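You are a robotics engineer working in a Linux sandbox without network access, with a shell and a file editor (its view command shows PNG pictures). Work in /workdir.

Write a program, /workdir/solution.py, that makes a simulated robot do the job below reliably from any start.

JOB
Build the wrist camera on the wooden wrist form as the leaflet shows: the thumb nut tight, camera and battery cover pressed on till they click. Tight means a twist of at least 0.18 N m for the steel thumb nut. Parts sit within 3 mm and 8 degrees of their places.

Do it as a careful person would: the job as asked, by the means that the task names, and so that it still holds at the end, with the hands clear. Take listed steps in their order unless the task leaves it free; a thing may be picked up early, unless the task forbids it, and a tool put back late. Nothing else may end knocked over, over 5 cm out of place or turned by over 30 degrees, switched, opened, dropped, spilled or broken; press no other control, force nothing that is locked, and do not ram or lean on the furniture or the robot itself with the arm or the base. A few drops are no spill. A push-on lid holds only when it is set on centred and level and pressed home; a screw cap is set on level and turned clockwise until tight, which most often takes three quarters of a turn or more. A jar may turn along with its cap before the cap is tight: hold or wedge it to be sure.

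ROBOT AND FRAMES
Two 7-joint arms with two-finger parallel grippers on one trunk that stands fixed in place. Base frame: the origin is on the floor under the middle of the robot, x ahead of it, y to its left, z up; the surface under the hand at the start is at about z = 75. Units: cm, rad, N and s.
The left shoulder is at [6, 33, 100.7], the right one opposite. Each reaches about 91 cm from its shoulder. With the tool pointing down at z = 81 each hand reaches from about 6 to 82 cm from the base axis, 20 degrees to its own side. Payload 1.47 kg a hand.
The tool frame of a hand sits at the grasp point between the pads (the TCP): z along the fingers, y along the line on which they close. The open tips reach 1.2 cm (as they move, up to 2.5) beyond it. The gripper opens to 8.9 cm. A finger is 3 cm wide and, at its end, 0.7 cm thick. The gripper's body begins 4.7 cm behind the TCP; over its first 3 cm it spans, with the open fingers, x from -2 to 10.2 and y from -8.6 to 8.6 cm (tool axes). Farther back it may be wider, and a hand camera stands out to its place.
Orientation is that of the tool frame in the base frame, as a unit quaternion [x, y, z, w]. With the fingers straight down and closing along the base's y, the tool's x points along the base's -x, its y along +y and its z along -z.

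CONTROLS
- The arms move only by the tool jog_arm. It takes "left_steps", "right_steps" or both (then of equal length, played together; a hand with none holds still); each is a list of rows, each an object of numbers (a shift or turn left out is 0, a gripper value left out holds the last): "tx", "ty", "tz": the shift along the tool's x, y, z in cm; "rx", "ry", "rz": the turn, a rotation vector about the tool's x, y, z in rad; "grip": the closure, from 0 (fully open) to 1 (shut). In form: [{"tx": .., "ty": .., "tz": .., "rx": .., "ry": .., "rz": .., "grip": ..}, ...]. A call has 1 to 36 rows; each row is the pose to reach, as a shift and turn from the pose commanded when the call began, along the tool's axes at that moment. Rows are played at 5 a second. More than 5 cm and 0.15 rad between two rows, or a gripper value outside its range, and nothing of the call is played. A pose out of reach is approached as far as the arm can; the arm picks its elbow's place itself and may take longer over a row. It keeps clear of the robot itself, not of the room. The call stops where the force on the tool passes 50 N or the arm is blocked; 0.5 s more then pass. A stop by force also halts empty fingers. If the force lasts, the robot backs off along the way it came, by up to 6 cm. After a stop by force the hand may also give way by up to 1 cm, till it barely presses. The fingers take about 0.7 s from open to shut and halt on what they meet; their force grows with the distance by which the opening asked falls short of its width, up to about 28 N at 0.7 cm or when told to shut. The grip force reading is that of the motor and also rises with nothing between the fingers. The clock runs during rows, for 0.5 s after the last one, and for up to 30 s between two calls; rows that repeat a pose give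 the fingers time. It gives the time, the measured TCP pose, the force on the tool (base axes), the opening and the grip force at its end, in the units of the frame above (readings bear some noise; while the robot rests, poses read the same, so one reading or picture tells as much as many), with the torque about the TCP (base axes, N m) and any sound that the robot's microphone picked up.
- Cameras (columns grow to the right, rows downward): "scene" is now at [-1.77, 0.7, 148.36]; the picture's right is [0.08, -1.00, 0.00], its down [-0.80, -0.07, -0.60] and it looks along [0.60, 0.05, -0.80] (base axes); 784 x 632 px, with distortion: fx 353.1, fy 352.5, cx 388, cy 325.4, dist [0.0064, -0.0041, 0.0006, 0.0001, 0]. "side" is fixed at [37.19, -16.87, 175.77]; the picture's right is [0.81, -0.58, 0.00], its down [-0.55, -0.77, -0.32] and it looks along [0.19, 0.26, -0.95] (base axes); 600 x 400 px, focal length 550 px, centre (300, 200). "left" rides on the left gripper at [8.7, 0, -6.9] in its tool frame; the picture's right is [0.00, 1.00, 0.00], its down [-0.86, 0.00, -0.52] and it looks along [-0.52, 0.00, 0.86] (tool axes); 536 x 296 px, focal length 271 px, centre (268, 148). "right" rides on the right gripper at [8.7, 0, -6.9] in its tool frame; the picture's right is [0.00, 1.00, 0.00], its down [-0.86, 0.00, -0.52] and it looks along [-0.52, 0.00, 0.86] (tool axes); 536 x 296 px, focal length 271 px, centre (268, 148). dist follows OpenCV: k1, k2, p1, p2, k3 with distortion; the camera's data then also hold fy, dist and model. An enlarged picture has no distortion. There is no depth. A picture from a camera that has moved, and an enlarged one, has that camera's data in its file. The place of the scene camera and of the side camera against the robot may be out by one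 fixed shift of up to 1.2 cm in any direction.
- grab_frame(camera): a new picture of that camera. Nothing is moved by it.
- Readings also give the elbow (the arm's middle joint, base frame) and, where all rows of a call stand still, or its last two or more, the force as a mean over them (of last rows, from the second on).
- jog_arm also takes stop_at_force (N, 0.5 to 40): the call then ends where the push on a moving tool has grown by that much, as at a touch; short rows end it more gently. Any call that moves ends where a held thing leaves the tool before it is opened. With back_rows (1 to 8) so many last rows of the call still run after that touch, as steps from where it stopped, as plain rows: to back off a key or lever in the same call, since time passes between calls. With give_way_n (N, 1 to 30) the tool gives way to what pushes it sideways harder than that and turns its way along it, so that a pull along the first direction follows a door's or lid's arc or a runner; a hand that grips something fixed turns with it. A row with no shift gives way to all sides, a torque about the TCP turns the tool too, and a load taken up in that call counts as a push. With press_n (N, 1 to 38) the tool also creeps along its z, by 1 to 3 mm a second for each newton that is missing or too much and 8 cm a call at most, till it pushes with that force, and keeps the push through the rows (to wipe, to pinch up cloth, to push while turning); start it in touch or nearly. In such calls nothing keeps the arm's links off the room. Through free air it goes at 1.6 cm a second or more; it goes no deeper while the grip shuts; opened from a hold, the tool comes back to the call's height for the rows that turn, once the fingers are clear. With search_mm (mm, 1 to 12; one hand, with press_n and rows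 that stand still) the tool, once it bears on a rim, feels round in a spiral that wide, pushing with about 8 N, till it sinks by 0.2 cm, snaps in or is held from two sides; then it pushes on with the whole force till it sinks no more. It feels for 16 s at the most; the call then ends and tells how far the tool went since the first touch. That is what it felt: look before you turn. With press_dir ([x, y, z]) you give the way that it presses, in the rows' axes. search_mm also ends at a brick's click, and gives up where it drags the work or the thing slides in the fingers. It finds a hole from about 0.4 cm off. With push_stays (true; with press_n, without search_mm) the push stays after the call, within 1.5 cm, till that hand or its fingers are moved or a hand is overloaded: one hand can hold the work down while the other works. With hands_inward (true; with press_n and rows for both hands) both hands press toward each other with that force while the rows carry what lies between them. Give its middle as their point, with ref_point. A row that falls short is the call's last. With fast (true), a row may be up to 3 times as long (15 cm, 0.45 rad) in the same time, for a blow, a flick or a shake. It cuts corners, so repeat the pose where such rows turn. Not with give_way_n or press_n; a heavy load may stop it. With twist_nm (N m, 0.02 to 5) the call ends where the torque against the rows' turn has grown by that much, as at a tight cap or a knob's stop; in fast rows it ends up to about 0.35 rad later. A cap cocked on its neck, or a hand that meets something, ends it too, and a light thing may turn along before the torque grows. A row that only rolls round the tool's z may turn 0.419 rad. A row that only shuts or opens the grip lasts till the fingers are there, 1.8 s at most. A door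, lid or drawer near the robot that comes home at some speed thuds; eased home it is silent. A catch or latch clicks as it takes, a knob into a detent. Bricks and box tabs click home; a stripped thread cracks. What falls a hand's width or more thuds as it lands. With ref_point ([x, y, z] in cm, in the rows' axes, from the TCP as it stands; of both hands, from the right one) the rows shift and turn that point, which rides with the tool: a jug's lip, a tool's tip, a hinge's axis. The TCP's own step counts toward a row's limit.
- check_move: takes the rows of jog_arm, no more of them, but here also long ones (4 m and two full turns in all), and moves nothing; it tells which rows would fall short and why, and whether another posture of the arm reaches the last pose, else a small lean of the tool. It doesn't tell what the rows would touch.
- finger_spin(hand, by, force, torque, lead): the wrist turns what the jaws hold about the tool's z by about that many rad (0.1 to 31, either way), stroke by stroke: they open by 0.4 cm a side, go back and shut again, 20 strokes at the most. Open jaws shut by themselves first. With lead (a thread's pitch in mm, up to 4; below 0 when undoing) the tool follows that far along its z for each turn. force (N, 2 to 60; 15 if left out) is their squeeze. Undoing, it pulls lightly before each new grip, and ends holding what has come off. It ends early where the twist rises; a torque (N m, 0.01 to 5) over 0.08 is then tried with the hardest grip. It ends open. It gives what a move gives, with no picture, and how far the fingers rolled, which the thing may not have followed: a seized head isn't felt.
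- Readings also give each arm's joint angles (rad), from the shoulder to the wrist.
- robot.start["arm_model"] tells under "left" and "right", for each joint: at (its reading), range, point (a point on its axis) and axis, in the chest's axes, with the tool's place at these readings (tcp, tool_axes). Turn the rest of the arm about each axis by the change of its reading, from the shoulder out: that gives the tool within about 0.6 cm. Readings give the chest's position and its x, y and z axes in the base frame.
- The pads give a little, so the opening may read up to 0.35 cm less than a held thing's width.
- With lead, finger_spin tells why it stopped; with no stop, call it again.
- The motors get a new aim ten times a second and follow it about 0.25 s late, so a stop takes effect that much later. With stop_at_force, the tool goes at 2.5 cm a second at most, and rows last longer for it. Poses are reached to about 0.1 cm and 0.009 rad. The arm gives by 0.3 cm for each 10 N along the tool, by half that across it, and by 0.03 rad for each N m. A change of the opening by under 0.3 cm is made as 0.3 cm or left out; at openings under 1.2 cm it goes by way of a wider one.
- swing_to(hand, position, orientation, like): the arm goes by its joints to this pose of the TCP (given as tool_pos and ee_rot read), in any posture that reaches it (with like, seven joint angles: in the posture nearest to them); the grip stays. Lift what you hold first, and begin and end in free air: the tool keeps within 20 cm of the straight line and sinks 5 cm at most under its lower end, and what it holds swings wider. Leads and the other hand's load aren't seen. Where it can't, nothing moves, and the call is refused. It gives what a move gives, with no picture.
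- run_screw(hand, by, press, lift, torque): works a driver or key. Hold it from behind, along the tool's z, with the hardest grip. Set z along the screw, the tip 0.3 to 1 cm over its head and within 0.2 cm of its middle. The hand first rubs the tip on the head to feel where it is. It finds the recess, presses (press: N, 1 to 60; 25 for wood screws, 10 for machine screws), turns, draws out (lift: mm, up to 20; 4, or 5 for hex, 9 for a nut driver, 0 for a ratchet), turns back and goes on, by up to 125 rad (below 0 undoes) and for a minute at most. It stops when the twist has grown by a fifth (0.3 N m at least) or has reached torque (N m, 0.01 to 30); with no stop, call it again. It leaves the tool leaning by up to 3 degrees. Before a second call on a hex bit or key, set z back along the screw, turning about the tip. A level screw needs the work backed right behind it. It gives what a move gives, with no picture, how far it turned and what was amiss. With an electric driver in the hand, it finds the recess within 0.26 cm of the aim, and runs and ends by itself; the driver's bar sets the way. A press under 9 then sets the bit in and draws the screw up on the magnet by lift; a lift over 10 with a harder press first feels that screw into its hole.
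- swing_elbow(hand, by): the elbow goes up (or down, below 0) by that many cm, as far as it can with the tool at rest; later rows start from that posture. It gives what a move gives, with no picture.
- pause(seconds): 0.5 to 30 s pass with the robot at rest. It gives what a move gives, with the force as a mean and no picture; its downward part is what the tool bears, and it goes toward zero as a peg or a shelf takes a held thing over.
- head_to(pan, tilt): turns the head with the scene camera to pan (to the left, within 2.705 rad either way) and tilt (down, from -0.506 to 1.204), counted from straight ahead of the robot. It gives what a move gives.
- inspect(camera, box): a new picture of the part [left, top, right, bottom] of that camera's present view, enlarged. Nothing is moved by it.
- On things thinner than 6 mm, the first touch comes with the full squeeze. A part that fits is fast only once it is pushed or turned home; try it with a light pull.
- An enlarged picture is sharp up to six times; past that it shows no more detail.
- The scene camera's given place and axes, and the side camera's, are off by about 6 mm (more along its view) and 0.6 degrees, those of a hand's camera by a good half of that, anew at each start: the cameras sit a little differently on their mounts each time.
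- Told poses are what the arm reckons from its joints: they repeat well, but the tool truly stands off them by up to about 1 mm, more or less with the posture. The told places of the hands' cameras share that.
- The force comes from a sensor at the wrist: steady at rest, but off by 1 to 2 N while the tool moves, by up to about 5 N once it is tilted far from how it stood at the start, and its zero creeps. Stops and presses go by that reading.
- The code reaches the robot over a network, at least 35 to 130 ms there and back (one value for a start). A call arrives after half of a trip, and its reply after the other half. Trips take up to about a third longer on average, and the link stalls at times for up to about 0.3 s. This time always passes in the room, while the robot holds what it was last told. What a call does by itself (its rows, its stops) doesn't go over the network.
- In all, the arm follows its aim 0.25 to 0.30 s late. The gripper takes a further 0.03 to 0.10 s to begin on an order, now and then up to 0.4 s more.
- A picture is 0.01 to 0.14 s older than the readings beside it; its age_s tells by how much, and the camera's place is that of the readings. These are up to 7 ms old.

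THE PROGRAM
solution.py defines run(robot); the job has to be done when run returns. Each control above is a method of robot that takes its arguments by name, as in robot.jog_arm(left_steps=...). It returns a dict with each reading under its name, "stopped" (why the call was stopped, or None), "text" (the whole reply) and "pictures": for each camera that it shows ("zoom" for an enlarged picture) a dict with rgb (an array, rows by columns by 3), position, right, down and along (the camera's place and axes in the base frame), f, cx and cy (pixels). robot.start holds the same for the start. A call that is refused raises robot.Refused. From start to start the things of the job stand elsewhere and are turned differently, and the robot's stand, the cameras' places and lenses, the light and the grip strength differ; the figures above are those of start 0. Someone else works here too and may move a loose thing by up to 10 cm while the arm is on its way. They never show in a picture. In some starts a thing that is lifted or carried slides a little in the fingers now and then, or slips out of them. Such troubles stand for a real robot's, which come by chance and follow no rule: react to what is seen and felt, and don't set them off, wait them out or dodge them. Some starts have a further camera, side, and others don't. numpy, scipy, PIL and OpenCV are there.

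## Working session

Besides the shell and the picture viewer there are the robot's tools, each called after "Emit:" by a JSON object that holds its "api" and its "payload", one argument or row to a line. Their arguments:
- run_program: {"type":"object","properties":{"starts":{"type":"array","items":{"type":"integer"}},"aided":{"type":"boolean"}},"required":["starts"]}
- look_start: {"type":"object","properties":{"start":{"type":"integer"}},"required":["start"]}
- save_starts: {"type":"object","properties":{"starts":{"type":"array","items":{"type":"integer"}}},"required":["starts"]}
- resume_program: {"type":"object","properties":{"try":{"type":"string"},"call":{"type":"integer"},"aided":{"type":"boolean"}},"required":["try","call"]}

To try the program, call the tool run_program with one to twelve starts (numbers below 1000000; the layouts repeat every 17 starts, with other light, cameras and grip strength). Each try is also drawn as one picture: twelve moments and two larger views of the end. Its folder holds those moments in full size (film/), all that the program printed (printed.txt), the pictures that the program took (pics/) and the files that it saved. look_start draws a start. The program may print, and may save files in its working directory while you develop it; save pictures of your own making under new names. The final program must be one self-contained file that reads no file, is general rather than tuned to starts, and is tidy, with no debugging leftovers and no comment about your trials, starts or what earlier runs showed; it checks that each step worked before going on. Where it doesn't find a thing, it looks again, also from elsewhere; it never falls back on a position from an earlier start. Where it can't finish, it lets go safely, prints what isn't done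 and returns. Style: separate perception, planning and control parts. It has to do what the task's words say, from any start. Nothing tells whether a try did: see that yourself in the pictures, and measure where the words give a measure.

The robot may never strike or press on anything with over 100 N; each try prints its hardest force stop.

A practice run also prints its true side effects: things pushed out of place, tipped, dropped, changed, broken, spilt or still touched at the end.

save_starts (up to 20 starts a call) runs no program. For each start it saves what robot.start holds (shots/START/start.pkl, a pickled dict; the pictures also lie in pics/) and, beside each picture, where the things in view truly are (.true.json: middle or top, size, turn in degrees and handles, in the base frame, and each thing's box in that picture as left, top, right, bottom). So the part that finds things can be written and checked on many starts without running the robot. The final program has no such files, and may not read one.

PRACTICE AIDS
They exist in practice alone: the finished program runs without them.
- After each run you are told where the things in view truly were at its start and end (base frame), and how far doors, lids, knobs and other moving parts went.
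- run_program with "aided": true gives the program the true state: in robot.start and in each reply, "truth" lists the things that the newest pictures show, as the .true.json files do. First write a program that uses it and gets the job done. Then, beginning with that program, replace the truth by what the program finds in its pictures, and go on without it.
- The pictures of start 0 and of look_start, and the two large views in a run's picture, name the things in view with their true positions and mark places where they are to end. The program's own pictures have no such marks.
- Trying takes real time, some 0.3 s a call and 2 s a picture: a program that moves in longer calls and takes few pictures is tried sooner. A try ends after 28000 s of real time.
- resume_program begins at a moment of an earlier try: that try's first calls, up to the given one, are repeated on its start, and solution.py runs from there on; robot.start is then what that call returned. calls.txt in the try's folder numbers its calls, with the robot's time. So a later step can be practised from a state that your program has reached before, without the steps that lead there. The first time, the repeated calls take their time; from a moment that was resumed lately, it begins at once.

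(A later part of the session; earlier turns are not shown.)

```bash
cd /workdir/dev; cat src/40_planning.py src/50_control.py
```

```text
# ======================================================================================
# Planning: poses in, choices out. Nothing here moves the robot.
# ======================================================================================

class Setback(Exception):
    """A step did not work; it may be tried again."""


class Kinematics:
    """One arm's joints, from the robot's own arm model."""

    def __init__(self, start, hand):
        model = start["arm_model"][hand]
        chest = frame(nearest_rotation(np.array(start["chest axes"]).T), start["chest position"])
        self.at = np.array(model["at"])
        self.limits = np.array(model["range"])
        self.points = carry(chest, model["point"])
        self.axes = unit(np.array(model["axis"]) @ chest[:3, :3].T)
        self.tool = chest @ frame(nearest_rotation(np.array(model["tool_axes"]).T), model["tcp"])
        self.shoulder = self.points[0]
        self.side = np.sign(self.shoulder[1])
        self.sense = np.sign(self.axes[0, 2])
        self.strains = {}

    def forward(self, joints):
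        """The tool's pose and the Jacobian of its shift and turn."""
        pose, points, axes = np.eye(4), [], []
        turns = Rotation.from_rotvec(self.axes * (joints - self.at)[:, None]).as_matrix()
        for point, axis, turn in zip(self.points, self.axes, turns):
            points.append(carry(pose, point))
            axes.append(pose[:3, :3] @ axis)
            pose = pose @ frame(turn, point - turn @ point)
        pose = pose @ self.tool
        return pose, np.c_[np.cross(axes, pose[:3, 3] - points), axes].T

    def bearing(self, position):
        return np.arctan2(position[1] - self.shoulder[1], position[0] - self.shoulder[0])

    def roll(self, pose):
        """About the angle of the last joint with the tool pointing down."""
        return wrap(np.pi + self.sense * (self.bearing(pose[:3, 3]) - tool_heading(pose)))

    def turn_between(self, start, end):
        """The tool's turn about the vertical from one pose to the other, the way that the wrist can go."""
        swing = self.bearing(end[:3, 3]) - self.bearing(start[:3, 3])
        return swing - self.sense * (self.roll(end) - self.roll(start))

    def posture(self, pose):
        """Joint angles with the elbow up that reach the pose, or None."""
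        joints = np.array([self.sense * self.bearing(pose[:3, 3]), 0.4, 0.0, 1.6, 0.0, 1.1, self.roll(pose)])
        free = [0, 1, 3, 4, 5, 6]
        scale = np.array([1, 1, 1, 30, 30, 30])
        for _ in range(20):
            reached, jacobian = self.forward(joints)
            turn = Rotation.from_matrix(pose[:3, :3] @ reached[:3, :3].T).as_rotvec()
            error = np.r_[pose[:3, 3] - reached[:3, 3], turn] * scale
            if np.linalg.norm(error) < 0.02:
                return joints
            rows = jacobian[:, free] * scale[:, None]
            step = np.linalg.solve(rows.T @ rows + 0.3 * np.eye(6), rows.T @ error)
            joints[free] += step * min(1.0, 0.5 / np.abs(step).max())
        return None

    def strain(self, pose):
        """How awkward the pose is for the arm: 0 when it is easy, infinite when it is out of reach."""
        key = (pose.round(2) + 0.0).tobytes()
        if key not in self.strains:
            joints, across = self.posture(pose), -self.side * pose[1, 3]
            self.strains[key] = np.inf
            if joints is not None and across < 22:
                room = np.minimum(joints - self.limits[:, 0], self.limits[:, 1] - joints)
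                if joints[3] > 0.62 and room.min() > 0.12:
                    self.strains[key] = (4 * max(0, 1.0 - joints[3]) + 2 * max(0, 0.6 - room.min())
                                         + 0.04 * max(0, across))
        return self.strains[key]

    def reaches(self, pose):
        return self.strain(pose) < np.inf

    def drawn_in(self, pose, least=0.0):
        """The pose, moved toward the shoulder by at least so much and as far as needed to reach it."""
        inward = unit((self.shoulder - pose[:3, 3]) * (1, 1, 0))
        poses = [shift(*inward * distance) @ pose for distance in np.arange(least, least + 14, 1.5)]
        return next((pose for pose in poses if self.reaches(pose)), poses[0])


def between(start, end, turn, length=4.5, angle=0.13):
    """Evenly spaced poses along the straight way to the end; the tool turns by about `turn` about the vertical."""
    rest = Rotation.from_matrix(end[:3, :3] @ (upright(0, 0, 0, turn) @ start)[:3, :3].T).as_rotvec()
    run = end[:3, 3] - start[:3, 3]
    count = int(np.ceil(max(1, np.linalg.norm(run) / length, (abs(turn) + np.linalg.norm(rest)) / angle)))
    return [frame((twist(np.r_[0, 0, 0, rest * share]) @ upright(0, 0, 0, turn * share) @ start)[:3, :3],
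                  start[:3, 3] + run * share) for share in np.arange(1, count + 1) / count]


class Scene:
    """Where the things are known to be, and where those that are missing were last."""

    def __init__(self):
        self.poses = {}
        self.last_places = {}
        self.fitted = []
        self.table = TableMap()

    def take(self, part):
        if part in self.fitted:
            self.fitted.remove(part)
        self.last_places[part] = carry(self.poses.pop(part), part.shape.middle)

    def others(self, *things):
        return [(thing.shape, pose) for thing, pose in self.poses.items() if thing not in things]

    def assembly(self):
        return {thing: self.poses[thing] for thing in (FORM, *self.fitted)}

    def seat(self, part):
        return self.poses[part.base] @ part.seat

    def misfit(self, part, pose):
        """How far the part's middle is from where it belongs, and by what angle it is turned."""
        seat = part.like(self.seat(part), pose)
        return (np.linalg.norm(carry(pose, part.shape.middle) - carry(seat, part.shape.middle)),
                np.linalg.norm(untwist(inverse(seat) @ pose)[3:]))

    def clearance(self, points, *ignored):
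        gaps = [self.table.leaflet_gap(points).min()]
        for shape, pose in self.others(*ignored):
            local = carry(inverse(pose), points)
            near = (np.abs(local - shape.middle) < shape.size / 2 + 3).all(1)
            if near.any():
                gaps.append(shape.gap(local[near]).min())
        return min(gaps)


@dataclass
class Transfer:
    """A hand takes the part with the tool at `grasp` (in the part's frame) and brings it to `target`:
    its seat, or else a free place on the table from which it can be taken better."""
    part: Thing
    hand: str
    grip: Grip
    grasp: np.ndarray
    target: np.ndarray
    onto_seat: bool


class Planner:
    LEANS = (0.0, 0.17, -0.17, 0.34, -0.34, 0.5, -0.5)
    LIFT = 4.0

    def __init__(self, scene, kinematics):
        self.scene, self.kinematics = scene, kinematics
        self.failed = []

    def grasps(self, part, leans):
        for hand, (rank, grip), lean in product(HANDS, enumerate(part.grips), leans):
            tips = grip.tips + PAD_HALF_WIDTH * abs(np.sin(lean))
            for yaw in grip.headings:
                grasp = downward(grip.x, grip.y, tips, yaw) @ twist([0, 0, 0, 0, lean, 0])
                yield 0.4 * rank + 6 * abs(lean), hand, grip, grasp @ shift(z=-tip_depth(grip.width))

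    def effort(self, hand, part, grip, tool, lift):
        """The cost of working with the tool here and up to `lift` higher, with the fingers open round the part."""
        strain = max(self.kinematics[hand].strain(shift(z=height) @ tool) for height in (0, lift))
        if strain == np.inf:
            return strain
        points = carry(shift(z=0.3) @ tool, hand_points(grip.opening))
        gap = self.scene.clearance(points, part)
        if gap < 0.25 or points[:, 2].min() < TABLE + 0.4:
            return np.inf
        against_light = max(0.0, abs(tool_heading(tool)) - 2.0)
        failures = sum(np.allclose(tool, other, atol=0.3) for other in self.failed)
        return strain + 2 * max(0.0, 1.2 - gap) + 0.3 * against_light + 3 * failures

    def pickups(self, part, pose, leans):
        options = [(cost + self.effort(hand, part, grip, pose @ grasp, self.LIFT), hand, grip, grasp)
                   for cost, hand, grip, grasp in self.grasps(part, leans)]
        return sorted((option for option in options if option[0] < np.inf), key=lambda option: option[0])

    def to_seat(self, part, pose, leans):
        """The cheapest transfer straight from the pose to the seat, after its cost."""
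        count = round(FULL_TURN / part.period) if part.period else len(ANY_WAY)
        seats = [self.scene.seat(part) @ upright(0, 0, 0, index * FULL_TURN / count) for index in range(count)]
        best = np.inf, None
        for cost, hand, grip, grasp in self.pickups(part, pose, leans):
            for seat in seats if grip.for_fitting and cost < best[0] else ():
                total = cost + self.effort(hand, part, grip, seat @ grasp, part.entry + 0.8)
                if total < best[0]:
                    best = total, Transfer(part, hand, grip, grasp, seat, True)
        return best

    def free_places(self, part, near):
        """Bare places on the table in front of the robot, the nearest first."""
        places = sorted(product(range(36, 58, 3), range(-21, 22, 3)), key=lambda place: np.hypot(*(place - near[:2])))
        room = max(part.shape.size[:2]) / 2 + 3.0
        for place in places:
            points = np.r_[circle((*place, TABLE + 0.5), room, 24), circle((*place, TABLE + 0.5), room / 2, 12)]
            if self.scene.table.is_bare(place, room) and self.scene.clearance(points, part) > 1.0:
                yield place

    def to_table(self, part, pose, pickups, leans):
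        """The cheapest transfer to a free place from which the part can go to its seat, after its cost."""
        best = np.inf, None
        for place in islice(self.free_places(part, pose[:3, 3]), 0, 12, 3):
            for yaw in np.arange(8) * FULL_TURN / 8:
                target = upright(*place, TABLE, yaw) @ shift(*-part.shape.middle * (1, 1, 0))
                onward = self.to_seat(part, target, leans)[0]
                for cost, hand, grip, grasp in pickups[:8]:
                    total = cost + onward + self.effort(hand, part, grip, target @ grasp, self.LIFT)
                    if total < best[0]:
                        best = total, Transfer(part, hand, grip, grasp, target, False)
            if best[1]:
                break
        return best

    def transfer(self, part):
        """The part's next transfer. It goes onto its seat with an upright tool wherever that can be done."""
        pose = self.scene.poses[part]
        for leans in (self.LEANS[:1], self.LEANS[:1 if part is NUT else 5]):
            cost, direct = self.to_seat(part, pose, leans)
            if cost < 2.5:
                return direct
            detour_cost, detour = self.to_table(part, pose, self.pickups(part, pose, self.LEANS), leans)
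            if direct or detour:
                return direct if cost < detour_cost + 1.5 else detour
        raise Setback(f"no hand can bring the {part.name} to its place")

    def in_place(self, part):
        """A transfer that takes hold of a part that is already on its seat."""
        pose = self.scene.poses[part]
        for _, hand, grip, grasp in self.pickups(part, pose, self.LEANS[:1]):
            if grip.for_fitting:
                return Transfer(part, hand, grip, grasp, pose, True)
        raise Setback(f"no hand can reach the {part.name} on the form")

    def put_aside(self, transfer):
        """The transfer, changed so that it ends on a free place of the table."""
        part, options = transfer.part, []
        for place in islice(self.free_places(part, self.scene.last_places[part]), 0, 12, 3):
            for yaw in np.arange(8) * FULL_TURN / 8:
                target = upright(*place, TABLE, yaw) @ shift(*-part.shape.middle * (1, 1, 0))
                options.append((self.effort(transfer.hand, part, transfer.grip, target @ transfer.grasp, self.LIFT), target))
        cost, target = min(options, key=lambda option: option[0], default=(np.inf, None))
        if cost == np.inf:
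            raise Setback(f"there is no free place for the {part.name}")
        return replace(transfer, target=target, onto_seat=False)

    def stroke(self, hand, grip, angle):
        """The tool's pose on the seated nut from which it can best turn clockwise by the angle."""
        seat, options = self.scene.seat(NUT), []
        for yaw in ANY_WAY:
            poses = [downward(*seat[:2, 3], seat[2, 3] + grip.tips + tip_depth(grip.width), yaw - turn)
                     for turn in np.linspace(0, angle, 7)]
            if abs(self.kinematics[hand].turn_between(poses[0], poses[-1]) + angle) < 0.1:
                options.append((sum(self.effort(hand, NUT, grip, pose, NUT.entry) for pose in poses), poses[0]))
        cost, start = min(options, key=lambda option: option[0])
        if cost == np.inf:
            raise Setback("the hand has no room to turn the nut")
        return start

    def route(self, hand, start, end, points):
        """Poses from start to end that keep the points (in the tool frame) clear: up, across and down."""
        kinematics, routes = self.kinematics[hand], []
        hanging = max(pose[2, 3] - carry(pose, points)[:, 2].min() for pose in (start, end))

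        def gap(pose):
            near_an_end = min(np.abs(untwist(inverse(pose) @ other)) @ (1, 1, 1, 10, 10, 10) for other in (start, end))
            return self.scene.clearance(carry(pose, points)) + max(0.0, 1.5 - near_an_end / 2)

        for higher, inward in product((0, 2.5, 5, 8, 12), (0, 6, 14)):
            height = TABLE + 5.0 + hanging + higher
            above = [kinematics.drawn_in(shift(z=max(0.0, height - pose[2, 3])) @ pose, inward) for pose in (start, end)]
            legs = [(a, b, kinematics.turn_between(a, b)) for a, b in zip([start, *above], [*above, end])]
            routes.append((min(gap(pose) for leg in legs for pose in between(*leg, 1.5, 0.2)), legs))
            if routes[-1][0] > 1.2:
                break
        clearance, legs = max(routes, key=lambda entry: entry[0])
        if clearance < 0.2:
            raise Setback("there is no clear way for the hand")
        return [pose for leg in legs if not np.allclose(*leg[:2]) for pose in between(*leg)]

    def aloft(self, hand, pose):
        """A pose of the upright tool high above the table and well short of the leaflets, near the given one."""
        kinematics = self.kinematics[hand]
        high = downward(*pose[:2, 3], max(pose[2, 3], TABLE + 27), tool_heading(pose))
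        return kinematics.drawn_in(high, max(0.0, np.linalg.norm((high[:3, 3] - kinematics.shoulder)[:2]) - 56))

    def viewpoints(self, hand, point):
        """Tool poses all round the point, near and far, from which the hand's camera has it well in view."""
        kinematics, poses = self.kinematics[hand], []
        for roll, height, slant in ((0.8, 22, 0.25), (2.0, 15, 0.4), (3.3, 20, 0.2), (4.6, 15, 0.4), (5.4, 21, 0.3)):
            yaw = kinematics.bearing(point) + kinematics.side * roll
            pose = downward(*point[:2], TABLE + height, yaw) @ shift(x=(height + 4) * slant - CAMERA_MOUNT[0, 3])
            pose = kinematics.drawn_in(pose)
            if kinematics.reaches(pose) and self.scene.clearance(carry(pose, hand_points(OPENING))) > 2:
                poses.append(pose)
        return poses

    def stations_round(self, place):
        """Hands and their poses from which the surroundings of the place are in view."""
        stations = []
        for hand, roll in product(HANDS, (2.5, 1.3)):
            kinematics = self.kinematics[hand]
            yaw = kinematics.bearing(place) + kinematics.side * (np.pi - roll)
            pose = kinematics.drawn_in(downward(*place[:2], TABLE + 27, yaw) @ shift(x=3.5))
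            if kinematics.reaches(pose) and self.scene.clearance(carry(pose, hand_points(OPENING))) > 2:
                stations.append((np.linalg.norm((place - kinematics.shoulder)[:2]), hand, pose))
        return [station[1:] for station in sorted(stations, key=lambda station: station[0])[:2]]
# ======================================================================================
# Control: one arm's moves, gripper and camera.
# ======================================================================================

class Arm:
    AXES = ("tx", "ty", "tz", "rx", "ry", "rz")

    def __init__(self, robot, hand):
        self.robot, self.hand = robot, hand
        self.kinematics = Kinematics(robot.start, hand)
        self.camera = Camera()
        self.offset = np.zeros(3)
        self.transfer = self.load = self.load_pose = None
        self.parked = self.clicked = False
        self.note(robot.start)

    def note(self, reply):
        self.reply = reply
        rotation = Rotation.from_quat(reply[f"{self.hand}_ee_rot"]).as_matrix()
        self.pose = frame(rotation, reply[f"{self.hand}_tool_pos"] + self.offset)
        self.opening = reply[f"{self.hand}_width"]
        self.twist = reply[f"{self.hand}_ft_torque"][2]
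        self.clicked |= any(sound in str(reply.get("heard")) for sound in ("snap", "click"))

    def call(self, control, **arguments):
        """Use one of the robot's controls. Returns why it stopped early, or None."""
        self.parked = False
        try:
            self.note(getattr(self.robot, control)(**arguments))
        except self.robot.Refused as refusal:
            raise Setback(f"the robot refused a move ({refusal})") from refusal
        stopped = self.reply["stopped"]
        if self.load and (self.opening < 0.08 or "left the tool" in (stopped or "")):
            part, self.load = self.load, None
            raise Setback(f"the {part.name} slipped out of the fingers")
        return stopped

    def outline(self):
        """Points of the hand and of what it holds, in the tool frame."""
        points = hand_points(round(self.opening, 1))
        return np.r_[points, carry(self.load_pose, self.load.shape.points)] if self.load else points

    def jog(self, poses, opening=None, per_call=20, **options):
        for first in range(0, len(poses), per_call):
            back = inverse(self.pose)
            rows = [dict(zip(self.AXES, untwist(back @ pose).tolist())) for pose in poses[first:first + per_call]]
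            if opening is not None:
                rows[0]["grip"] = 1 - opening / OPENING
            stopped = self.call("jog_arm", **{f"{self.hand}_steps": rows}, **options)
            if stopped:
                return stopped
        return None

    def follow(self, poses, opening=None):
        """Go through the poses in free air."""
        stopped = self.jog(poses, opening)
        if stopped:
            raise Setback(f"the {self.hand} arm was {stopped}")

    def move(self, target, step=2.0):
        """Go straight to a pose close by, in rows of this length."""
        self.follow(between(self.pose, target, 0.0, step, 0.1))

    def rise(self, height, step=1.0):
        self.move(self.kinematics.drawn_in(shift(z=height) @ self.pose), step)

    def lower(self, target, step, force):
        """Go down to the pose till the hand bears on something; tells whether it did. A small sideways error
        is mostly the arm's scatter, so only half of it is made up for."""
        aside = (self.pose[:3, 3] - target[:3, 3]) * (1, 1, 0)
        start = frame(target[:3, :3], self.pose[:3, 3] - aside * (0.5 if np.linalg.norm(aside) < 0.12 else 1.0))
        end = shift(z=target[2, 3] - start[2, 3]) @ start
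        return bool(self.jog(between(start, end, 0.0, step), stop_at_force=force))

    def press(self, force, seconds=2.4):
        down = self.pose[:3, :3].T @ -UP
        self.jog([self.pose] * round(seconds * 5), press_n=force, press_dir=down.tolist())

    def open_to(self, opening):
        self.jog([self.pose], opening)

    def swing(self, pose):
        """Go to the pose by the joints, and end with the elbow up."""
        stopped = self.call("swing_to", hand=self.hand, position=pose[:3, 3].tolist(),
                            orientation=Rotation.from_matrix(pose[:3, :3]).as_quat().tolist(),
                            like=self.kinematics.posture(pose).tolist())
        if stopped:
            raise Setback(f"the {self.hand} arm was {stopped}")

    def roll(self, target, **options):
        """Turn the upright tool about its own axis to the target; tells whether something stopped it."""
        turn = self.kinematics.turn_between(self.pose, target)
        return bool(self.jog(between(self.pose, target, turn, angle=0.31), per_call=9, **options))

    def wring(self, step, count, torque):
        """Roll on in small steps, clockwise if above 0, till the twist at rest has reached the torque."""
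        for _ in range(count):
            self.call("jog_arm", **{f"{self.hand}_steps": [{"rz": step}]})
            if (self.twist - torque) * step > 0:
                return True
        return False

    def spin_tight(self, torque):
        """Let the robot tighten what the fingers are round with its hardest grip; tells whether it did."""
        stopped = self.call("finger_spin", hand=self.hand, by=2.0, force=30, torque=torque)
        return "rose to the torque" in (stopped or "")

    def view(self, picture):
        """The picture as a view. The camera's told place gives the tool's pose more finely than its reading."""
        view = View(picture, self.camera, self.opening)
        self.offset = view.tool[:3, 3] - self.reply[f"{self.hand}_tool_pos"]
        self.pose = view.tool
        return view

    def look(self):
        return self.view(self.robot.grab_frame(camera=self.hand)["pictures"][self.hand])

    def zoom(self, points, margin):
        """An enlarged view of the points and of so many cm around them."""
        wide = self.robot.start["pictures"][self.hand]
        size = np.array(wide["rgb"].shape[1::-1])
        local = carry(inverse(self.pose @ CAMERA_MOUNT @ self.camera.correction), points)
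        depths = local[:, 2:].clip(3)
        pixels = (wide["cx"], wide["cy"]) + wide["f"] * local[:, :2] / depths
        border = wide["f"] * margin / depths
        low, high = (pixels - border).min(0).clip(0, size), (pixels + border).max(0).clip(0, size)
        half = np.clip(np.max((high - low) / size), 0.2, 1.0) * size / 2
        middle = np.clip((low + high) / 2, half, size - half)
        box = np.r_[middle - half, middle + half].round().astype(int).tolist()
        return self.view(self.robot.inspect(camera=self.hand, box=box)["pictures"]["zoom"])

    def look_at(self, thing, pose, margin=0.8):
        view = self.zoom(carry(pose, thing.shape.corners), margin)
        if self.load not in (None, thing):
            view.blockers.append((self.load.shape, view.tool @ self.load_pose))
        return view
```

```bash
cd /workdir/dev; cat src/60_job.py
```

```text
# ======================================================================================
# The job
# ======================================================================================

STATIONS = [(hand, downward(*place)) for hand, *place in (
    ("left", 58, 17, 105, 0.25), ("left", 33, 17, 108, 0.1), ("right", 58, -17, 105, -0.25),
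    ("right", 33, -17, 108, -0.1), ("right", 48, -4, 104, -1.2), ("right", 52, -28, 103, 1.4),
    ("left", 48, 4, 104, 1.2), ("left", 52, 28, 103, -1.4), ("left", 58, 0, 101, 2.8),
    ("left", 24, 12, 108, 0.0), ("right", 24, -12, 108, 0.0))]
NUDGES = ((0, 0, 0), (0, 0, 0), (0, 0, 0.035), (0, 0, -0.035), (0.1, 0, 0), (-0.1, 0, 0), (0, 0.1, 0), (0, -0.1, 0))
STROKE = 2.4
TIGHT = 0.28


class Job:
    def __init__(self, robot):
        self.arms = {hand: Arm(robot, hand) for hand in HANDS}
        self.scene = Scene()
        self.planner = Planner(self.scene, {hand: arm.kinematics for hand, arm in self.arms.items()})
        self.done = []

    # ---- getting about ----

    def travel(self, arm, target, opening=None):
        arm.follow(self.planner.route(arm.hand, arm.pose, target, arm.outline()), opening)

    def fly(self, arm, target):
        """Take the empty hand to a pose aloft."""
        high = self.planner.aloft(arm.hand, arm.pose)
        if np.linalg.norm(high[:3, 3] - arm.pose[:3, 3]) > 2:
            self.travel(arm, high)
        arm.swing(target)

    def park(self, *arms):
        for arm in arms:
            if not arm.parked:
                side = arm.kinematics.side
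                self.fly(arm, downward(30, 38 * side, TABLE + 30, 1.3 * side))
                arm.parked = True

    def send(self, arm, target, opening):
        """Take the empty hand to any pose, with the other one out of its way."""
        self.park(*(other for other in self.arms.values() if other is not arm))
        self.fly(arm, self.planner.aloft(arm.hand, target))
        self.travel(arm, target, opening)

    # ---- finding things ----

    def sight(self, arm, wanted, sightings):
        """Add what the hand's camera shows of the wanted things to the sightings."""
        scene, view = self.scene, arm.look()
        scene.table.add(view)
        middle = scene.poses[FORM][:2, 3] if FORM in scene.poses else view.tool[:2, 3]
        groups = scene.table.candidates(view, [thing for thing in wanted if thing not in assign(sightings, 0.72)])
        for group in sorted(groups, key=lambda group: np.linalg.norm(group[0][1] - middle)):
            sure = assign(sightings, 0.72)
            known, place = {**scene.poses, **sure}, np.r_[group[0][1], TABLE + 2]
            group = [(thing, spot) for thing, spot in group if thing not in sure]
            if not group or any(np.linalg.norm(carry(pose, thing.spot[:3])[:2] - place[:2]) < 2.5
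                                for thing, pose in known.items()):
                continue
            close = arm.zoom(place[None], max(thing.shape.radius for thing, _ in group) + 2)
            others = [(thing.shape, pose) for thing, pose in known.items()]
            for thing, spot in group:
                rating, pose = recognise(thing, spot, close, 0.8 * thing.spot[3] + 0.5, others)
                if pose is not None:
                    pose, settled = right_way_round(thing, pose, close, others)
                    sightings.append((rating if settled else min(rating, 0.55), thing, pose))

    def search(self, wanted, stations, at_least=1):
        """Look from one station after another till the wanted things are found."""
        sightings = []
        for count, (hand, pose) in enumerate(stations, 1):
            arm = self.arms[hand]
            self.send(arm, arm.kinematics.drawn_in(pose), OPENING)
            self.sight(arm, wanted, sightings)
            if count >= at_least and len(assign(sightings, 0.72 if count < 2 else 0.62)) == len(wanted):
                break
        self.scene.poses.update(assign(sightings, CONVINCING))

    def find(self, thing):
        """Look for a thing whose place is not known, first where it was last."""
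        place = self.scene.last_places.get(thing)
        self.search([thing], ([] if place is None else self.planner.stations_round(place)) + STATIONS)
        if thing not in self.scene.poses:
            raise Setback(f"the {thing.name} is nowhere to be seen")

    def learn_table(self, arm):
        """Let the hand's camera learn how it shows the table's colour."""
        self.send(arm, downward(42, 15 * arm.kinematics.side, TABLE + 30, 0), OPENING)
        arm.camera.learn_table(arm.look())

    def calibrate_camera(self, arm):
        """Let the hand's camera learn from the wrist form how it sits on its mount."""
        if FORM not in self.scene.poses:
            self.find(FORM)
        form, views = self.scene.poses[FORM], []
        for pose in self.planner.viewpoints(arm.hand, carry(form, FORM.spot[:3])):
            (self.travel if views else self.send)(arm, pose, OPENING)
            views.append(arm.look_at(FORM, form, 2.0))
        fit = calibrate(arm.camera, FORM, form, views)
        if fit.support < 0.55:
            arm.camera.correction = np.eye(4)
            self.scene.take(FORM)
            raise Setback("the wrist form does not look as expected")
        arm.camera.calibrated = True
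        self.scene.poses[FORM] = fit.pose

    def measure(self, views):
        """Note where this hand sees the form and the parts on it."""
        assembly = self.scene.assembly()
        fits = fit_assembly(assembly, views, self.scene.others(*assembly))
        if fits[FORM].support < 0.35:
            raise Setback("the work on the form does not look as expected")
        self.scene.poses.update({thing: fit.pose for thing, fit in fits.items()})

    def locate(self, arm, part):
        """Look closely at a part that is about to be taken, and note its pose."""
        scene = self.scene
        expected, others = scene.poses[part], scene.others(part)
        view = arm.look_at(part, expected, 2.0)
        if part in scene.fitted:
            return self.measure([view])
        rating, pose = recognise(part, carry(expected, part.spot[:3]), view, 1.5, others)
        if rating < CONVINCING:
            scene.take(part)
            raise Setback(f"the {part.name} is no longer where it was")
        if part is BODY and abs(wrap(heading(pose) - heading(expected))) > np.pi / 2:
            pose = pose @ upright(0, 0, 0, np.pi)
        scene.poses[part] = right_way_round(part, part.like(pose, expected), view, others)[0]
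        change = untwist(inverse(expected) @ scene.poses[part])
        if np.linalg.norm(change[:2]) > 0.8 or abs(change[5]) > 0.15:
            raise Setback(f"the {part.name} has moved")

    # ---- taking and leaving a part ----

    def grasp(self, arm, transfer):
        part, grip, scene = transfer.part, transfer.grip, self.scene

        def tool(height):
            return shift(z=height) @ scene.poses[part] @ transfer.grasp

        clear = part.shape.size[2] - grip.tips + 0.8
        self.send(arm, arm.kinematics.drawn_in(tool(clear + 4)), grip.opening)
        self.locate(arm, part)
        arm.move(tool(clear))
        self.locate(arm, part)
        arm.transfer = transfer
        if arm.lower(tool(0), 0.25, 6) and arm.pose[2, 3] > tool(0.25)[2, 3]:
            self.planner.failed.append(tool(0))
            raise Setback(f"the fingers met something on their way to the {part.name}")
        arm.open_to(0.0)
        view = arm.look_at(part, scene.poses[part])
        fit = fit_pose(part.shape, scene.poses[part], [view], scene.others(part))
        if abs(arm.opening - grip.width + 0.1) > 0.35 or fit.support < 0.4:
            self.planner.failed.append(tool(0))
            raise Setback(f"the fingers did not close on the {part.name}")
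        scene.poses[part] = fit.pose

    def lift(self, arm):
        part = arm.transfer.part
        height = part.entry + 0.8 if part in self.scene.fitted else 2.0
        arm.look()
        arm.load, arm.load_pose = part, inverse(arm.pose) @ self.scene.poses[part]
        self.scene.take(part)
        arm.rise(height, 0.5)

    def check_load(self, arm):
        """Note how the part sits in the fingers now."""
        view = arm.look_at(arm.load, arm.pose @ arm.load_pose, 1.2)
        fit = fit_held(arm.load.shape, view.tool @ arm.load_pose, view)
        arm.load_pose = inverse(view.tool) @ fit.pose

    def rest_load(self, arm):
        self.scene.poses[arm.load] = arm.pose @ arm.load_pose
        arm.load = None

    def withdraw(self, arm):
        """Open the fingers and take them up off the part."""
        transfer, arm.transfer = arm.transfer, None
        arm.open_to(transfer.grip.opening)
        arm.rise(transfer.part.shape.size[2] - transfer.grip.tips + 1.0, 0.7)

    def set_down(self, arm, transfer):
        part = transfer.part
        self.travel(arm, shift(z=2.5) @ transfer.target @ inverse(arm.load_pose))
        self.check_load(arm)
        arm.lower(shift(z=-0.8) @ transfer.target @ inverse(arm.load_pose), 0.15, 4)
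        self.check_load(arm)
        if (arm.pose @ arm.load_pose)[2, 3] > transfer.target[2, 3] + 0.3:
            self.scene.table.mark_taken(carry(transfer.target, part.shape.middle))
            raise Setback(f"the place chosen for the {part.name} is not free")
        self.rest_load(arm)
        self.withdraw(arm)

    # ---- fitting a part ----

    def insert(self, arm, transfer):
        """Bring the held part onto its seat."""
        part, scene = transfer.part, self.scene

        def tool(height, x=0.0, y=0.0, yaw=0.0):
            return part.like(scene.seat(part), transfer.target) @ upright(x, y, height, yaw) @ inverse(arm.load_pose)

        views = []
        aside = [arm.kinematics.drawn_in(tool(part.entry + 2.5) @ shift(y=y)) for y in both(6.0)]
        aside = [pose for pose in aside if scene.clearance(carry(pose, arm.outline())) > 1.0]
        aside.sort(key=lambda pose: np.linalg.norm(pose[:3, 3] - arm.pose[:3, 3]))
        for pose in aside + [arm.kinematics.drawn_in(tool(part.entry + 2.5))]:
            self.travel(arm, pose)
            self.check_load(arm)
            views.append(arm.look_at(part.base, scene.poses[part.base], 1.5))
        self.measure(views)
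        arm.move(tool(part.entry + 1.3), 0.7)
        arm.look()
        arm.lower(tool(part.entry + 0.7), 0.2, 5)
        self.check_load(arm)
        for nudge in NUDGES:
            arm.lower(tool(-0.3, *nudge), 0.12, 5)
            self.check_load(arm)
            if arm.pose[2, 3] < tool(part.rest + 0.2)[2, 3]:
                self.rest_load(arm)
                scene.fitted.append(part)
                return
            arm.rise(0.6, 0.3)
            self.check_load(arm)
        raise Setback(f"the {part.name} will not go down onto its seat")

    def screw_down(self, arm):
        """Turn the nut down the stud, stroke by stroke, till it is tight."""
        scene, grip = self.scene, arm.transfer.grip
        start, seat = self.planner.stroke(arm.hand, grip, STROKE), scene.seat(NUT)

        def tool(turn):
            height = scene.poses[NUT][2, 3] - seat[2, 3] - THREAD_LEAD * turn
            return shift(z=max(0.0, height)) @ start @ upright(0, 0, 0, turn)

        def take_new_grip():
            arm.open_to(grip.opening)
            arm.move(frame(downward(0, 0, 0, tool_heading(arm.pose))[:3, :3], tool(0)[:3, 3]))
            arm.roll(tool(0))
            idle = arm.twist
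            arm.open_to(0.0)
            if abs(arm.opening - grip.width) > 0.3:
                scene.take(NUT)
                raise Setback("the nut is not on the stud")
            return idle

        for _ in range(24):
            take_new_grip()
            snug = arm.roll(tool(STROKE), twist_nm=0.08)
            turned = wrap(tool_heading(start) - tool_heading(arm.pose))
            scene.poses[NUT] = shift(z=-THREAD_LEAD * turned) @ scene.poses[NUT]
            if snug and scene.poses[NUT][2, 3] < seat[2, 3] + 0.25:
                idle = take_new_grip()
                if arm.wring(0.05, 40, idle + TIGHT):
                    # The turning has dragged the parts round within their play; a light twist sets them straight.
                    arm.wring(-0.015, 8, idle - 0.06)
                    return
                if arm.spin_tight(TIGHT):
                    return
        raise Setback("the nut does not get tight")

    def press_home(self, arm):
        for force in (25, 34):
            if not arm.clicked:
                arm.press(force)
        if not arm.clicked:
            self.lift(arm)
            raise Setback(f"the {arm.load.name} did not click")

    def inspect(self, arm, transfer):
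        """Look at the part from two sides to see that it sits on its seat."""
        part, scene, views = transfer.part, self.scene, []
        scene.poses[part] = scene.seat(part)
        for y in both(4.0):
            pose = shift(z=part.shape.size[2] + 2.5) @ transfer.target @ transfer.grasp @ shift(y=y)
            self.travel(arm, arm.kinematics.drawn_in(pose), OPENING)
            views.append(arm.look_at(part, scene.poses[part], 1.5))
        self.measure(views)
        fit = fit_pose(part.shape, scene.poses[part], views, scene.others(part), ANYHOW)
        distance, angle = scene.misfit(part, fit.pose)
        if fit.support < 0.4 or distance > 0.3 or angle > 0.12:
            raise Setback(f"the {part.name} does not sit on its seat")

    def build(self, part):
        scene = self.scene
        while part not in self.done:
            if part not in scene.poses:
                self.find(part)
            transfer = self.planner.in_place(part) if part in scene.fitted else self.planner.transfer(part)
            arm = self.arms[transfer.hand]
            self.grasp(arm, transfer)
            if not transfer.onto_seat:
                self.lift(arm)
                self.set_down(arm, transfer)
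                continue
            arm.clicked = False
            if part not in scene.fitted:
                self.lift(arm)
                self.insert(arm, transfer)
            if part is NUT:
                self.screw_down(arm)
            if part in (BODY, COVER):
                self.press_home(arm)
            self.withdraw(arm)
            self.inspect(arm, transfer)
            self.done.append(part)

    # ---- the whole ----

    def let_go(self, arm):
        """After a setback, put down what the hand holds and take it clear."""
        if arm.load:
            arm.rise(arm.load.entry + 1.0, 0.5)
            self.set_down(arm, self.planner.put_aside(arm.transfer))
        elif arm.transfer:
            part = arm.transfer.part
            if part not in self.scene.poses:
                self.scene.last_places[part] = arm.pose[:3, 3]
            self.withdraw(arm)

    def persist(self, tries, step, *arguments):
        """Take the step; after a setback, free the hands and take it again."""
        for remaining in reversed(range(tries)):
            try:
                for arm in self.arms.values():
                    self.let_go(arm)
                return step(*arguments)
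            except Setback as setback:
                if not remaining:
                    raise
                print(f"Setback: {setback}.")

    def work(self):
        self.persist(3, self.park, *self.arms.values())
        for step, arm in product((self.learn_table, self.calibrate_camera), self.arms.values()):
            self.persist(3, step, arm)
        self.persist(3, self.search, PARTS, STATIONS, 4)
        for part in PARTS:
            self.persist(10, self.build, part)

    def finish(self):
        self.persist(5, self.park, *self.arms.values())


def run(robot):
    job = Job(robot)
    for stage in (job.work, job.finish):
        try:
            stage()
        except Setback as setback:
            print(f"Giving up: {setback}.")
    missing = [part.name for part in PARTS if part not in job.done]
    print("Not fitted: " + ", ".join(missing) + "." if missing else "The wrist camera is built.")
```

```bash
cd /workdir/dev; cat hunt.py; cat ds.py; cat dd.py; cat xdrop.py mA.py mB.py; cat build.sh; cat ed.py; ls; ls /workdir /workdir/pics
```

```text
from rect import *
def turns(thing, spacing):
    """Turns of the thing about its middle that cover all the ways in which it may lie, this far apart."""
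    yaws = np.arange(0, FULL_TURN, 0.75 / min(thing.shape.radius, 4.0))
    for polar in np.arange(0, np.pi + 0.01, spacing):
        count = max(1, round(thing.period * np.sin(polar) / spacing))
        for azimuth, yaw in product(np.arange(count) * thing.period / count, yaws):
            if np.sin(polar) > 0.01 or yaw <= thing.period:
                yield upright(0, 0, 0, yaw) @ twist([0, 0, 0, 0, polar, 0]) @ upright(0, 0, 0, azimuth) @ shift(*-thing.shape.middle)
import copy
@lru_cache(None)
def sparse(shape): return copy.copy(shape).finish(0.6)
CH=.35
def sweep2(shape, poses, shifts, views, others, slack):
    centre = carry(poses[0], shape.middle)
    slides = [np.round(view.project(centre + shifts) - view.project(centre)).astype(int) for view in views]
    maps = [view.edge_maps(max(1.2, slack * view.scale(centre))) for view in views]
    ranked = []
    for pose in poses:
        scores = np.zeros(len(shifts))
        for view, slide, near in zip(views, slides, maps):
            _, pixels, along, weights = visible_edges(view, sparse(shape), pose, others)
            direction = np.round(np.arctan2(along[:, 0], -along[:, 1]) * 8 / np.pi).astype(int) % 8
            at = (np.round(pixels).astype(int) + slide[:, None]).clip(0, (view.width - 1, view.height - 1))
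            scores += (near[direction, at[..., 1], at[..., 0]]-CH) @ weights
        ranked.append((scores.max(), shift(*shifts[scores.argmax()]) @ pose))
    return sorted(ranked, key=lambda e: -e[0])
FREE=(1.,1.,1.,.3,.3,.3)
def fill(thing,pose,views):
    a=b=0
    for v in views:
        m=silhouette(v,thing.shape,pose)>0; a+=v.tinted(thing.tint)[m].sum(); b+=m.sum()
    return a/max(b,1)
def sunk(shape,pose,others):
    p=carry(pose,sparse(shape).points)
    return -min([p[:,2].min()-TABLE]+[s.gap(carry(inverse(T),p)).min() for s,T in others])
def merit(shape,f,views,others): return (f.support-.35)*f.seen/len(views)/(1+(max(0,sunk(shape,f.pose,others)-.15)/.3)**2)
def pin(thing,place,views,others,spacing,keep):
    shape=thing.shape
    r=0.25*shape.radius+0.7; g=np.linspace(-r,r,7)
    R=sweep2(shape,[shift(*place)@t for t in turns(thing,spacing)],lattice(g,g,g),views,others,r/3*.7)
    out=[]
    for k,(s,p) in enumerate(R[:keep]):
        f=fit_pose(shape,p,views,others,FREE,(0.7,0.5,0.35,0.25,0.15,0.1)); out.append((merit(shape,f,views,others),k,f))
    out=sorted(out,key=lambda e:-e[0])
    for m,k,f in list(out[:2]):
        c=carry(f.pose,shape.middle)
        for d in np.r_[np.eye(6),-np.eye(6)]*(.3,.3,.3,.15,.15,.15):
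            f2=fit_pose(shape,shift(*d[:3])@turned_about(f.pose,c,d[3:]),views,others,FREE,(0.35,0.25,0.18,0.12,0.1)); out.append((merit(shape,f2,views,others),k+100,f2))
    return sorted(out,key=lambda e:-e[0])
def vs(d):
    V=[mkview(v) for v in d['views']]; n=len(V)//2; c=np.array([d['truth'][d['name']]['centre']])
    return V[:n],[v for v in V[n:] if v.shows(c)[0]]
def job(i):
    d=S[i]; th=BY[d['name']]; t=d['truth'][d['name']]; W,V=vs(d)
    if len(V)<2: return f'{i} few views',None
    others=[(BY[n].shape,T) for n,T in d['poses'].items()]
    place=np.array(t['centre'])+np.random.default_rng(i).normal(0,.4,3); s=f"{i} {th.name.split()[-1]} tilt{t['tilt']} V{len(V)}"
    best=None
    for sp,keep in((np.pi/2,10),(np.pi/6,30)):
        t0=time.time(); o=pin(th,place,V,others,sp,keep)
        if not o: continue
        m,k,f=o[0]
        if best is None or m>bm: best,bm=f,m
        alt=next((x[0] for x in o if abs(tilt(x[2].pose)-tilt(f.pose))>.4),0)
        s+=f" | sup {f.support:.2f} m{m:.2f} rank{k} alt {alt:.2f} tilt{np.degrees(tilt(f.pose)):.0f} err{np.linalg.norm(carry(f.pose,th.shape.middle)-t['centre']):.2f} fill{fill(th,f.pose,V):.2f} {time.time()-t0:.0f}s"
    return s,best.pose
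if __name__=='__main__':
    import multiprocessing as mp,os
    cv2.setNumThreads(1); S=samples()
    with mp.Pool(os.cpu_count()) as p: I=list(map(int,sys.argv[1:])) or range(len(S)); R=p.map(job,I,1)
    for s,_ in R: print(s)
    pickle.dump(dict(zip(I,[r[1] for r in R])),open('hunt.pkl','wb'))
from dd import *
def samples(pattern='02[12]_start*'):
    out=[]
    for r in sorted(glob.glob('/workdir/runs/'+pattern)):
        for d in load(r.split('/')[-1]):
            if d['kind']=='drop': d['run']=r.split('/')[-1]; out.append(d)
    return out
from dv import *
from tl import load
BY={t.name:t for t in (FORM,*PARTS)}
def mkview(d):
    cam=Camera(); cam.correction=d['corr']; cam.table_colour=d['tc']; cam.calibrated=True
    T=d['told']; v=View(dict(rgb=cv2.imdecode(d['rgb'],1),f=d['f'],cx=d['c'][0]+.5,cy=d['c'][1]+.5,right=T[:3,0],down=T[:3,1],along=T[:3,2],position=T[:3,3]),cam,d['op'])
    v.blockers+=[(BY[n].shape,P) for n,P in d['load']]; return v

# ---- experiment: drop parts on purpose and picture them ----
def _shoot(job,part,place,tag):
    arm=min(job.arms.values(),key=lambda a:np.linalg.norm((place-a.kinematics.shoulder)[:2]))
    k=arm.kinematics; wide=[]; zooms=[]
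    for roll,height,slant in ((0.8,25,0.3),(2.0,21,0.45),(3.3,24,0.25),(4.6,21,0.45),(5.4,25,0.3)):
        yaw=k.bearing(place)+k.side*roll
        pose=k.drawn_in(downward(*place[:2],TABLE+height,yaw)@shift(x=(height+4)*slant-CAMERA_MOUNT[0,3]))
        if not(k.reaches(pose) and job.scene.clearance(carry(pose,hand_points(OPENING)))>2): continue
        (job.travel if wide else job.send)(arm,pose,OPENING)
        wide.append(arm.look())
        zooms.append(arm.zoom(np.array([_TRUTH[part]['centre']]),part.shape.radius+1.5))
    _log('SAMPLE',tag,part.name,len(wide),_tr(part))
    _dump('drop',wide+zooms,name=part.name,tag=tag,place=place,poses={t.name:p for t,p in job.scene.poses.items()},fitted=[t.name for t in job.scene.fitted],feet=job.scene.table.leaflet_feet)
def _experiment(robot):
    rng=np.random.default_rng(int(abs(robot.start['left_tool_pos'][0]*1e4+robot.start['right_tool_pos'][1]*1e2))+SEED)
    job=Job(robot); s=job
    s.persist(3,s.park,*s.arms.values())
    for step,arm in product((s.learn_table,s.calibrate_camera),s.arms.values()): s.persist(3,step,arm)
    s.persist(3,s.search,PARTS,STATIONS,4)
    stage=0 if MODE=='A' else int(rng.integers(0,7))
    for part in PARTS[:stage]: s.persist(5,s.build,part)
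    rest=list(PARTS[stage:])
    if MODE=='A': rng.shuffle(rest)
    for count,part in enumerate(rest):
        try:
            for a in s.arms.values(): s.let_go(a)
            if part not in s.scene.poses: s.find(part)
            opts=s.planner.pickups(part,s.scene.poses[part],s.planner.LEANS)
            if not opts: continue
            _,hand,grip,grasp=opts[0]; arm=s.arms[hand]; k=arm.kinematics
            s.grasp(arm,Transfer(part,hand,grip,grasp,np.eye(4),False)); s.lift(arm)
            if MODE=='B' and count<3:
                seat=s.scene.poses[FORM]@({CUFF:CUFF.seat,BRACKET:CUFF.seat@BRACKET.seat,MARKER:CUFF.seat@MARKER.seat,NUT:CUFF.seat@NUT.seat}.get(part) if part in PARTS[:4] else CUFF.seat@BRACKET.seat@BODY.seat@(np.eye(4) if part is BODY else part.seat))
                a=rng.uniform(0,6.28); r=rng.uniform(0.5,5)
                cands=[shift(r*np.cos(a),r*np.sin(a),part.entry+1.3+h)@seat@upright(0,0,0,y)@inverse(arm.load_pose) for h in(0,2,4,6) for y in(0,np.pi)]
                tool=next((p for p in cands if k.reaches(p) and s.scene.clearance(carry(p,arm.outline()))>0.6),None)
                if tool is None: raise Setback('no pose')
                s.travel(arm,tool)
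            else:
                free=list(s.planner.free_places(part,np.array([45,12*k.side])))[:8]
                x,y=free[rng.integers(len(free))] if free else (38,10*k.side)
                s.travel(arm,downward(x,y,TABLE+22,k.bearing((x,y))+k.side*2.5))
                for _ in range(20):
                    tool=downward(x,y,TABLE+rng.uniform(13,16),k.bearing((x,y))+np.pi+rng.uniform(-.5,.5))@twist([0,0,0,0,rng.uniform(.7,1.1),0])@upright(0,0,0,rng.choice([0,1.5,-1.5,2.4,-2.4]))
                    if k.reaches(tool) and carry(tool,arm.outline())[:,2].min()>TABLE+4 and s.scene.clearance(carry(tool,arm.outline()))>3: break
                else: raise Setback('no pose')
                arm.swing(shift(z=8)@tool if k.reaches(shift(z=8)@tool) else tool); arm.move(tool,3)
            place=arm.pose[:3,3].copy(); arm.load=None; arm.transfer=None
            arm.open_to(min(OPENING,grip.width+2.5)); robot.pause(seconds=1.5)
            arm.move(k.drawn_in(shift(z=10)@arm.pose),3)
            arm.swing(s.planner.aloft(hand,downward(*arm.pose[:3,3],k.bearing(place)+k.side*2)))
            _shoot(s,part,place,MODE+str(stage))
            c=_TRUTH[part]['centre']; s.scene.table.bare[s.scene.table.within(c,5)]=0
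        except Setback as e: _log('exp setback',e)
    job.finish()
def run(robot):
    try: _experiment(_Robot(robot))
    except Exception: _log(_tb.format_exc()); print('CRASH',_tb.format_exc()[-200:])

MODE='A';SEED=0

MODE='B';SEED=0
#!/bin/bash
# build.sh [dev]
cd /workdir/dev
python3 - "$@" <<'P'
import glob,sys
s='\n\n'.join(open(f).read().rstrip('\n')+'\n' for f in sorted(glob.glob('src/*.py')))
for extra in sys.argv[1:]: s+=open(extra+'.py').read()
open('/workdir/solution.py','w').write(s)
compile(s,'solution.py','exec')
P
def sub(f,a,b):
    f='/workdir/dev/src/'+f; s=open(f).read(); assert s.count(a)==1,(f,a,s.count(a)); open(f,'w').write(s.replace(a,b))
def cut(f,a,b,new):
    f='/workdir/dev/src/'+f; s=open(f).read(); i=s.index(a); j=s.index(b,i) if b else len(s); open(f,'w').write(s[:i]+new+s[j:])
G,M,P,L,C,J='10_geometry.py','20_models.py','30_perception.py','40_planning.py','50_control.py','60_job.py'
b1.pkl
b1.py
b2.pkl
b2.py
body.pkl
build.sh
bundle.py
dd.py
ds.py
dv.py
e1.py
e2.py
e3.py
e4.py
e5.py
ed.py
fitlib.py
hunt.pkl
hunt.py
kin.py
lg.py
mA.py
mB.py
mkbody.py
mont.py
o1
o2
ovm.py
pm.py
pmodels.py
rect.py
ring0.pkl
ring1.pkl
show.py
sm.sh
sol_013.py
src
src_v13
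src_v20
sv
t1.py
t10.py
t11.py
t2.py
t3.py
t4.py
t5.py
t6.py
t7.py
t8.py
t9.py
tl.py
trace.py
x1.py
xbase.py
xdrop.py
y1.py
y2.py
/workdir:
dev
pics
runs
shots
solution.py
start0

/workdir/pics:
m1.png
m2.png
m3.png
m4.png
```

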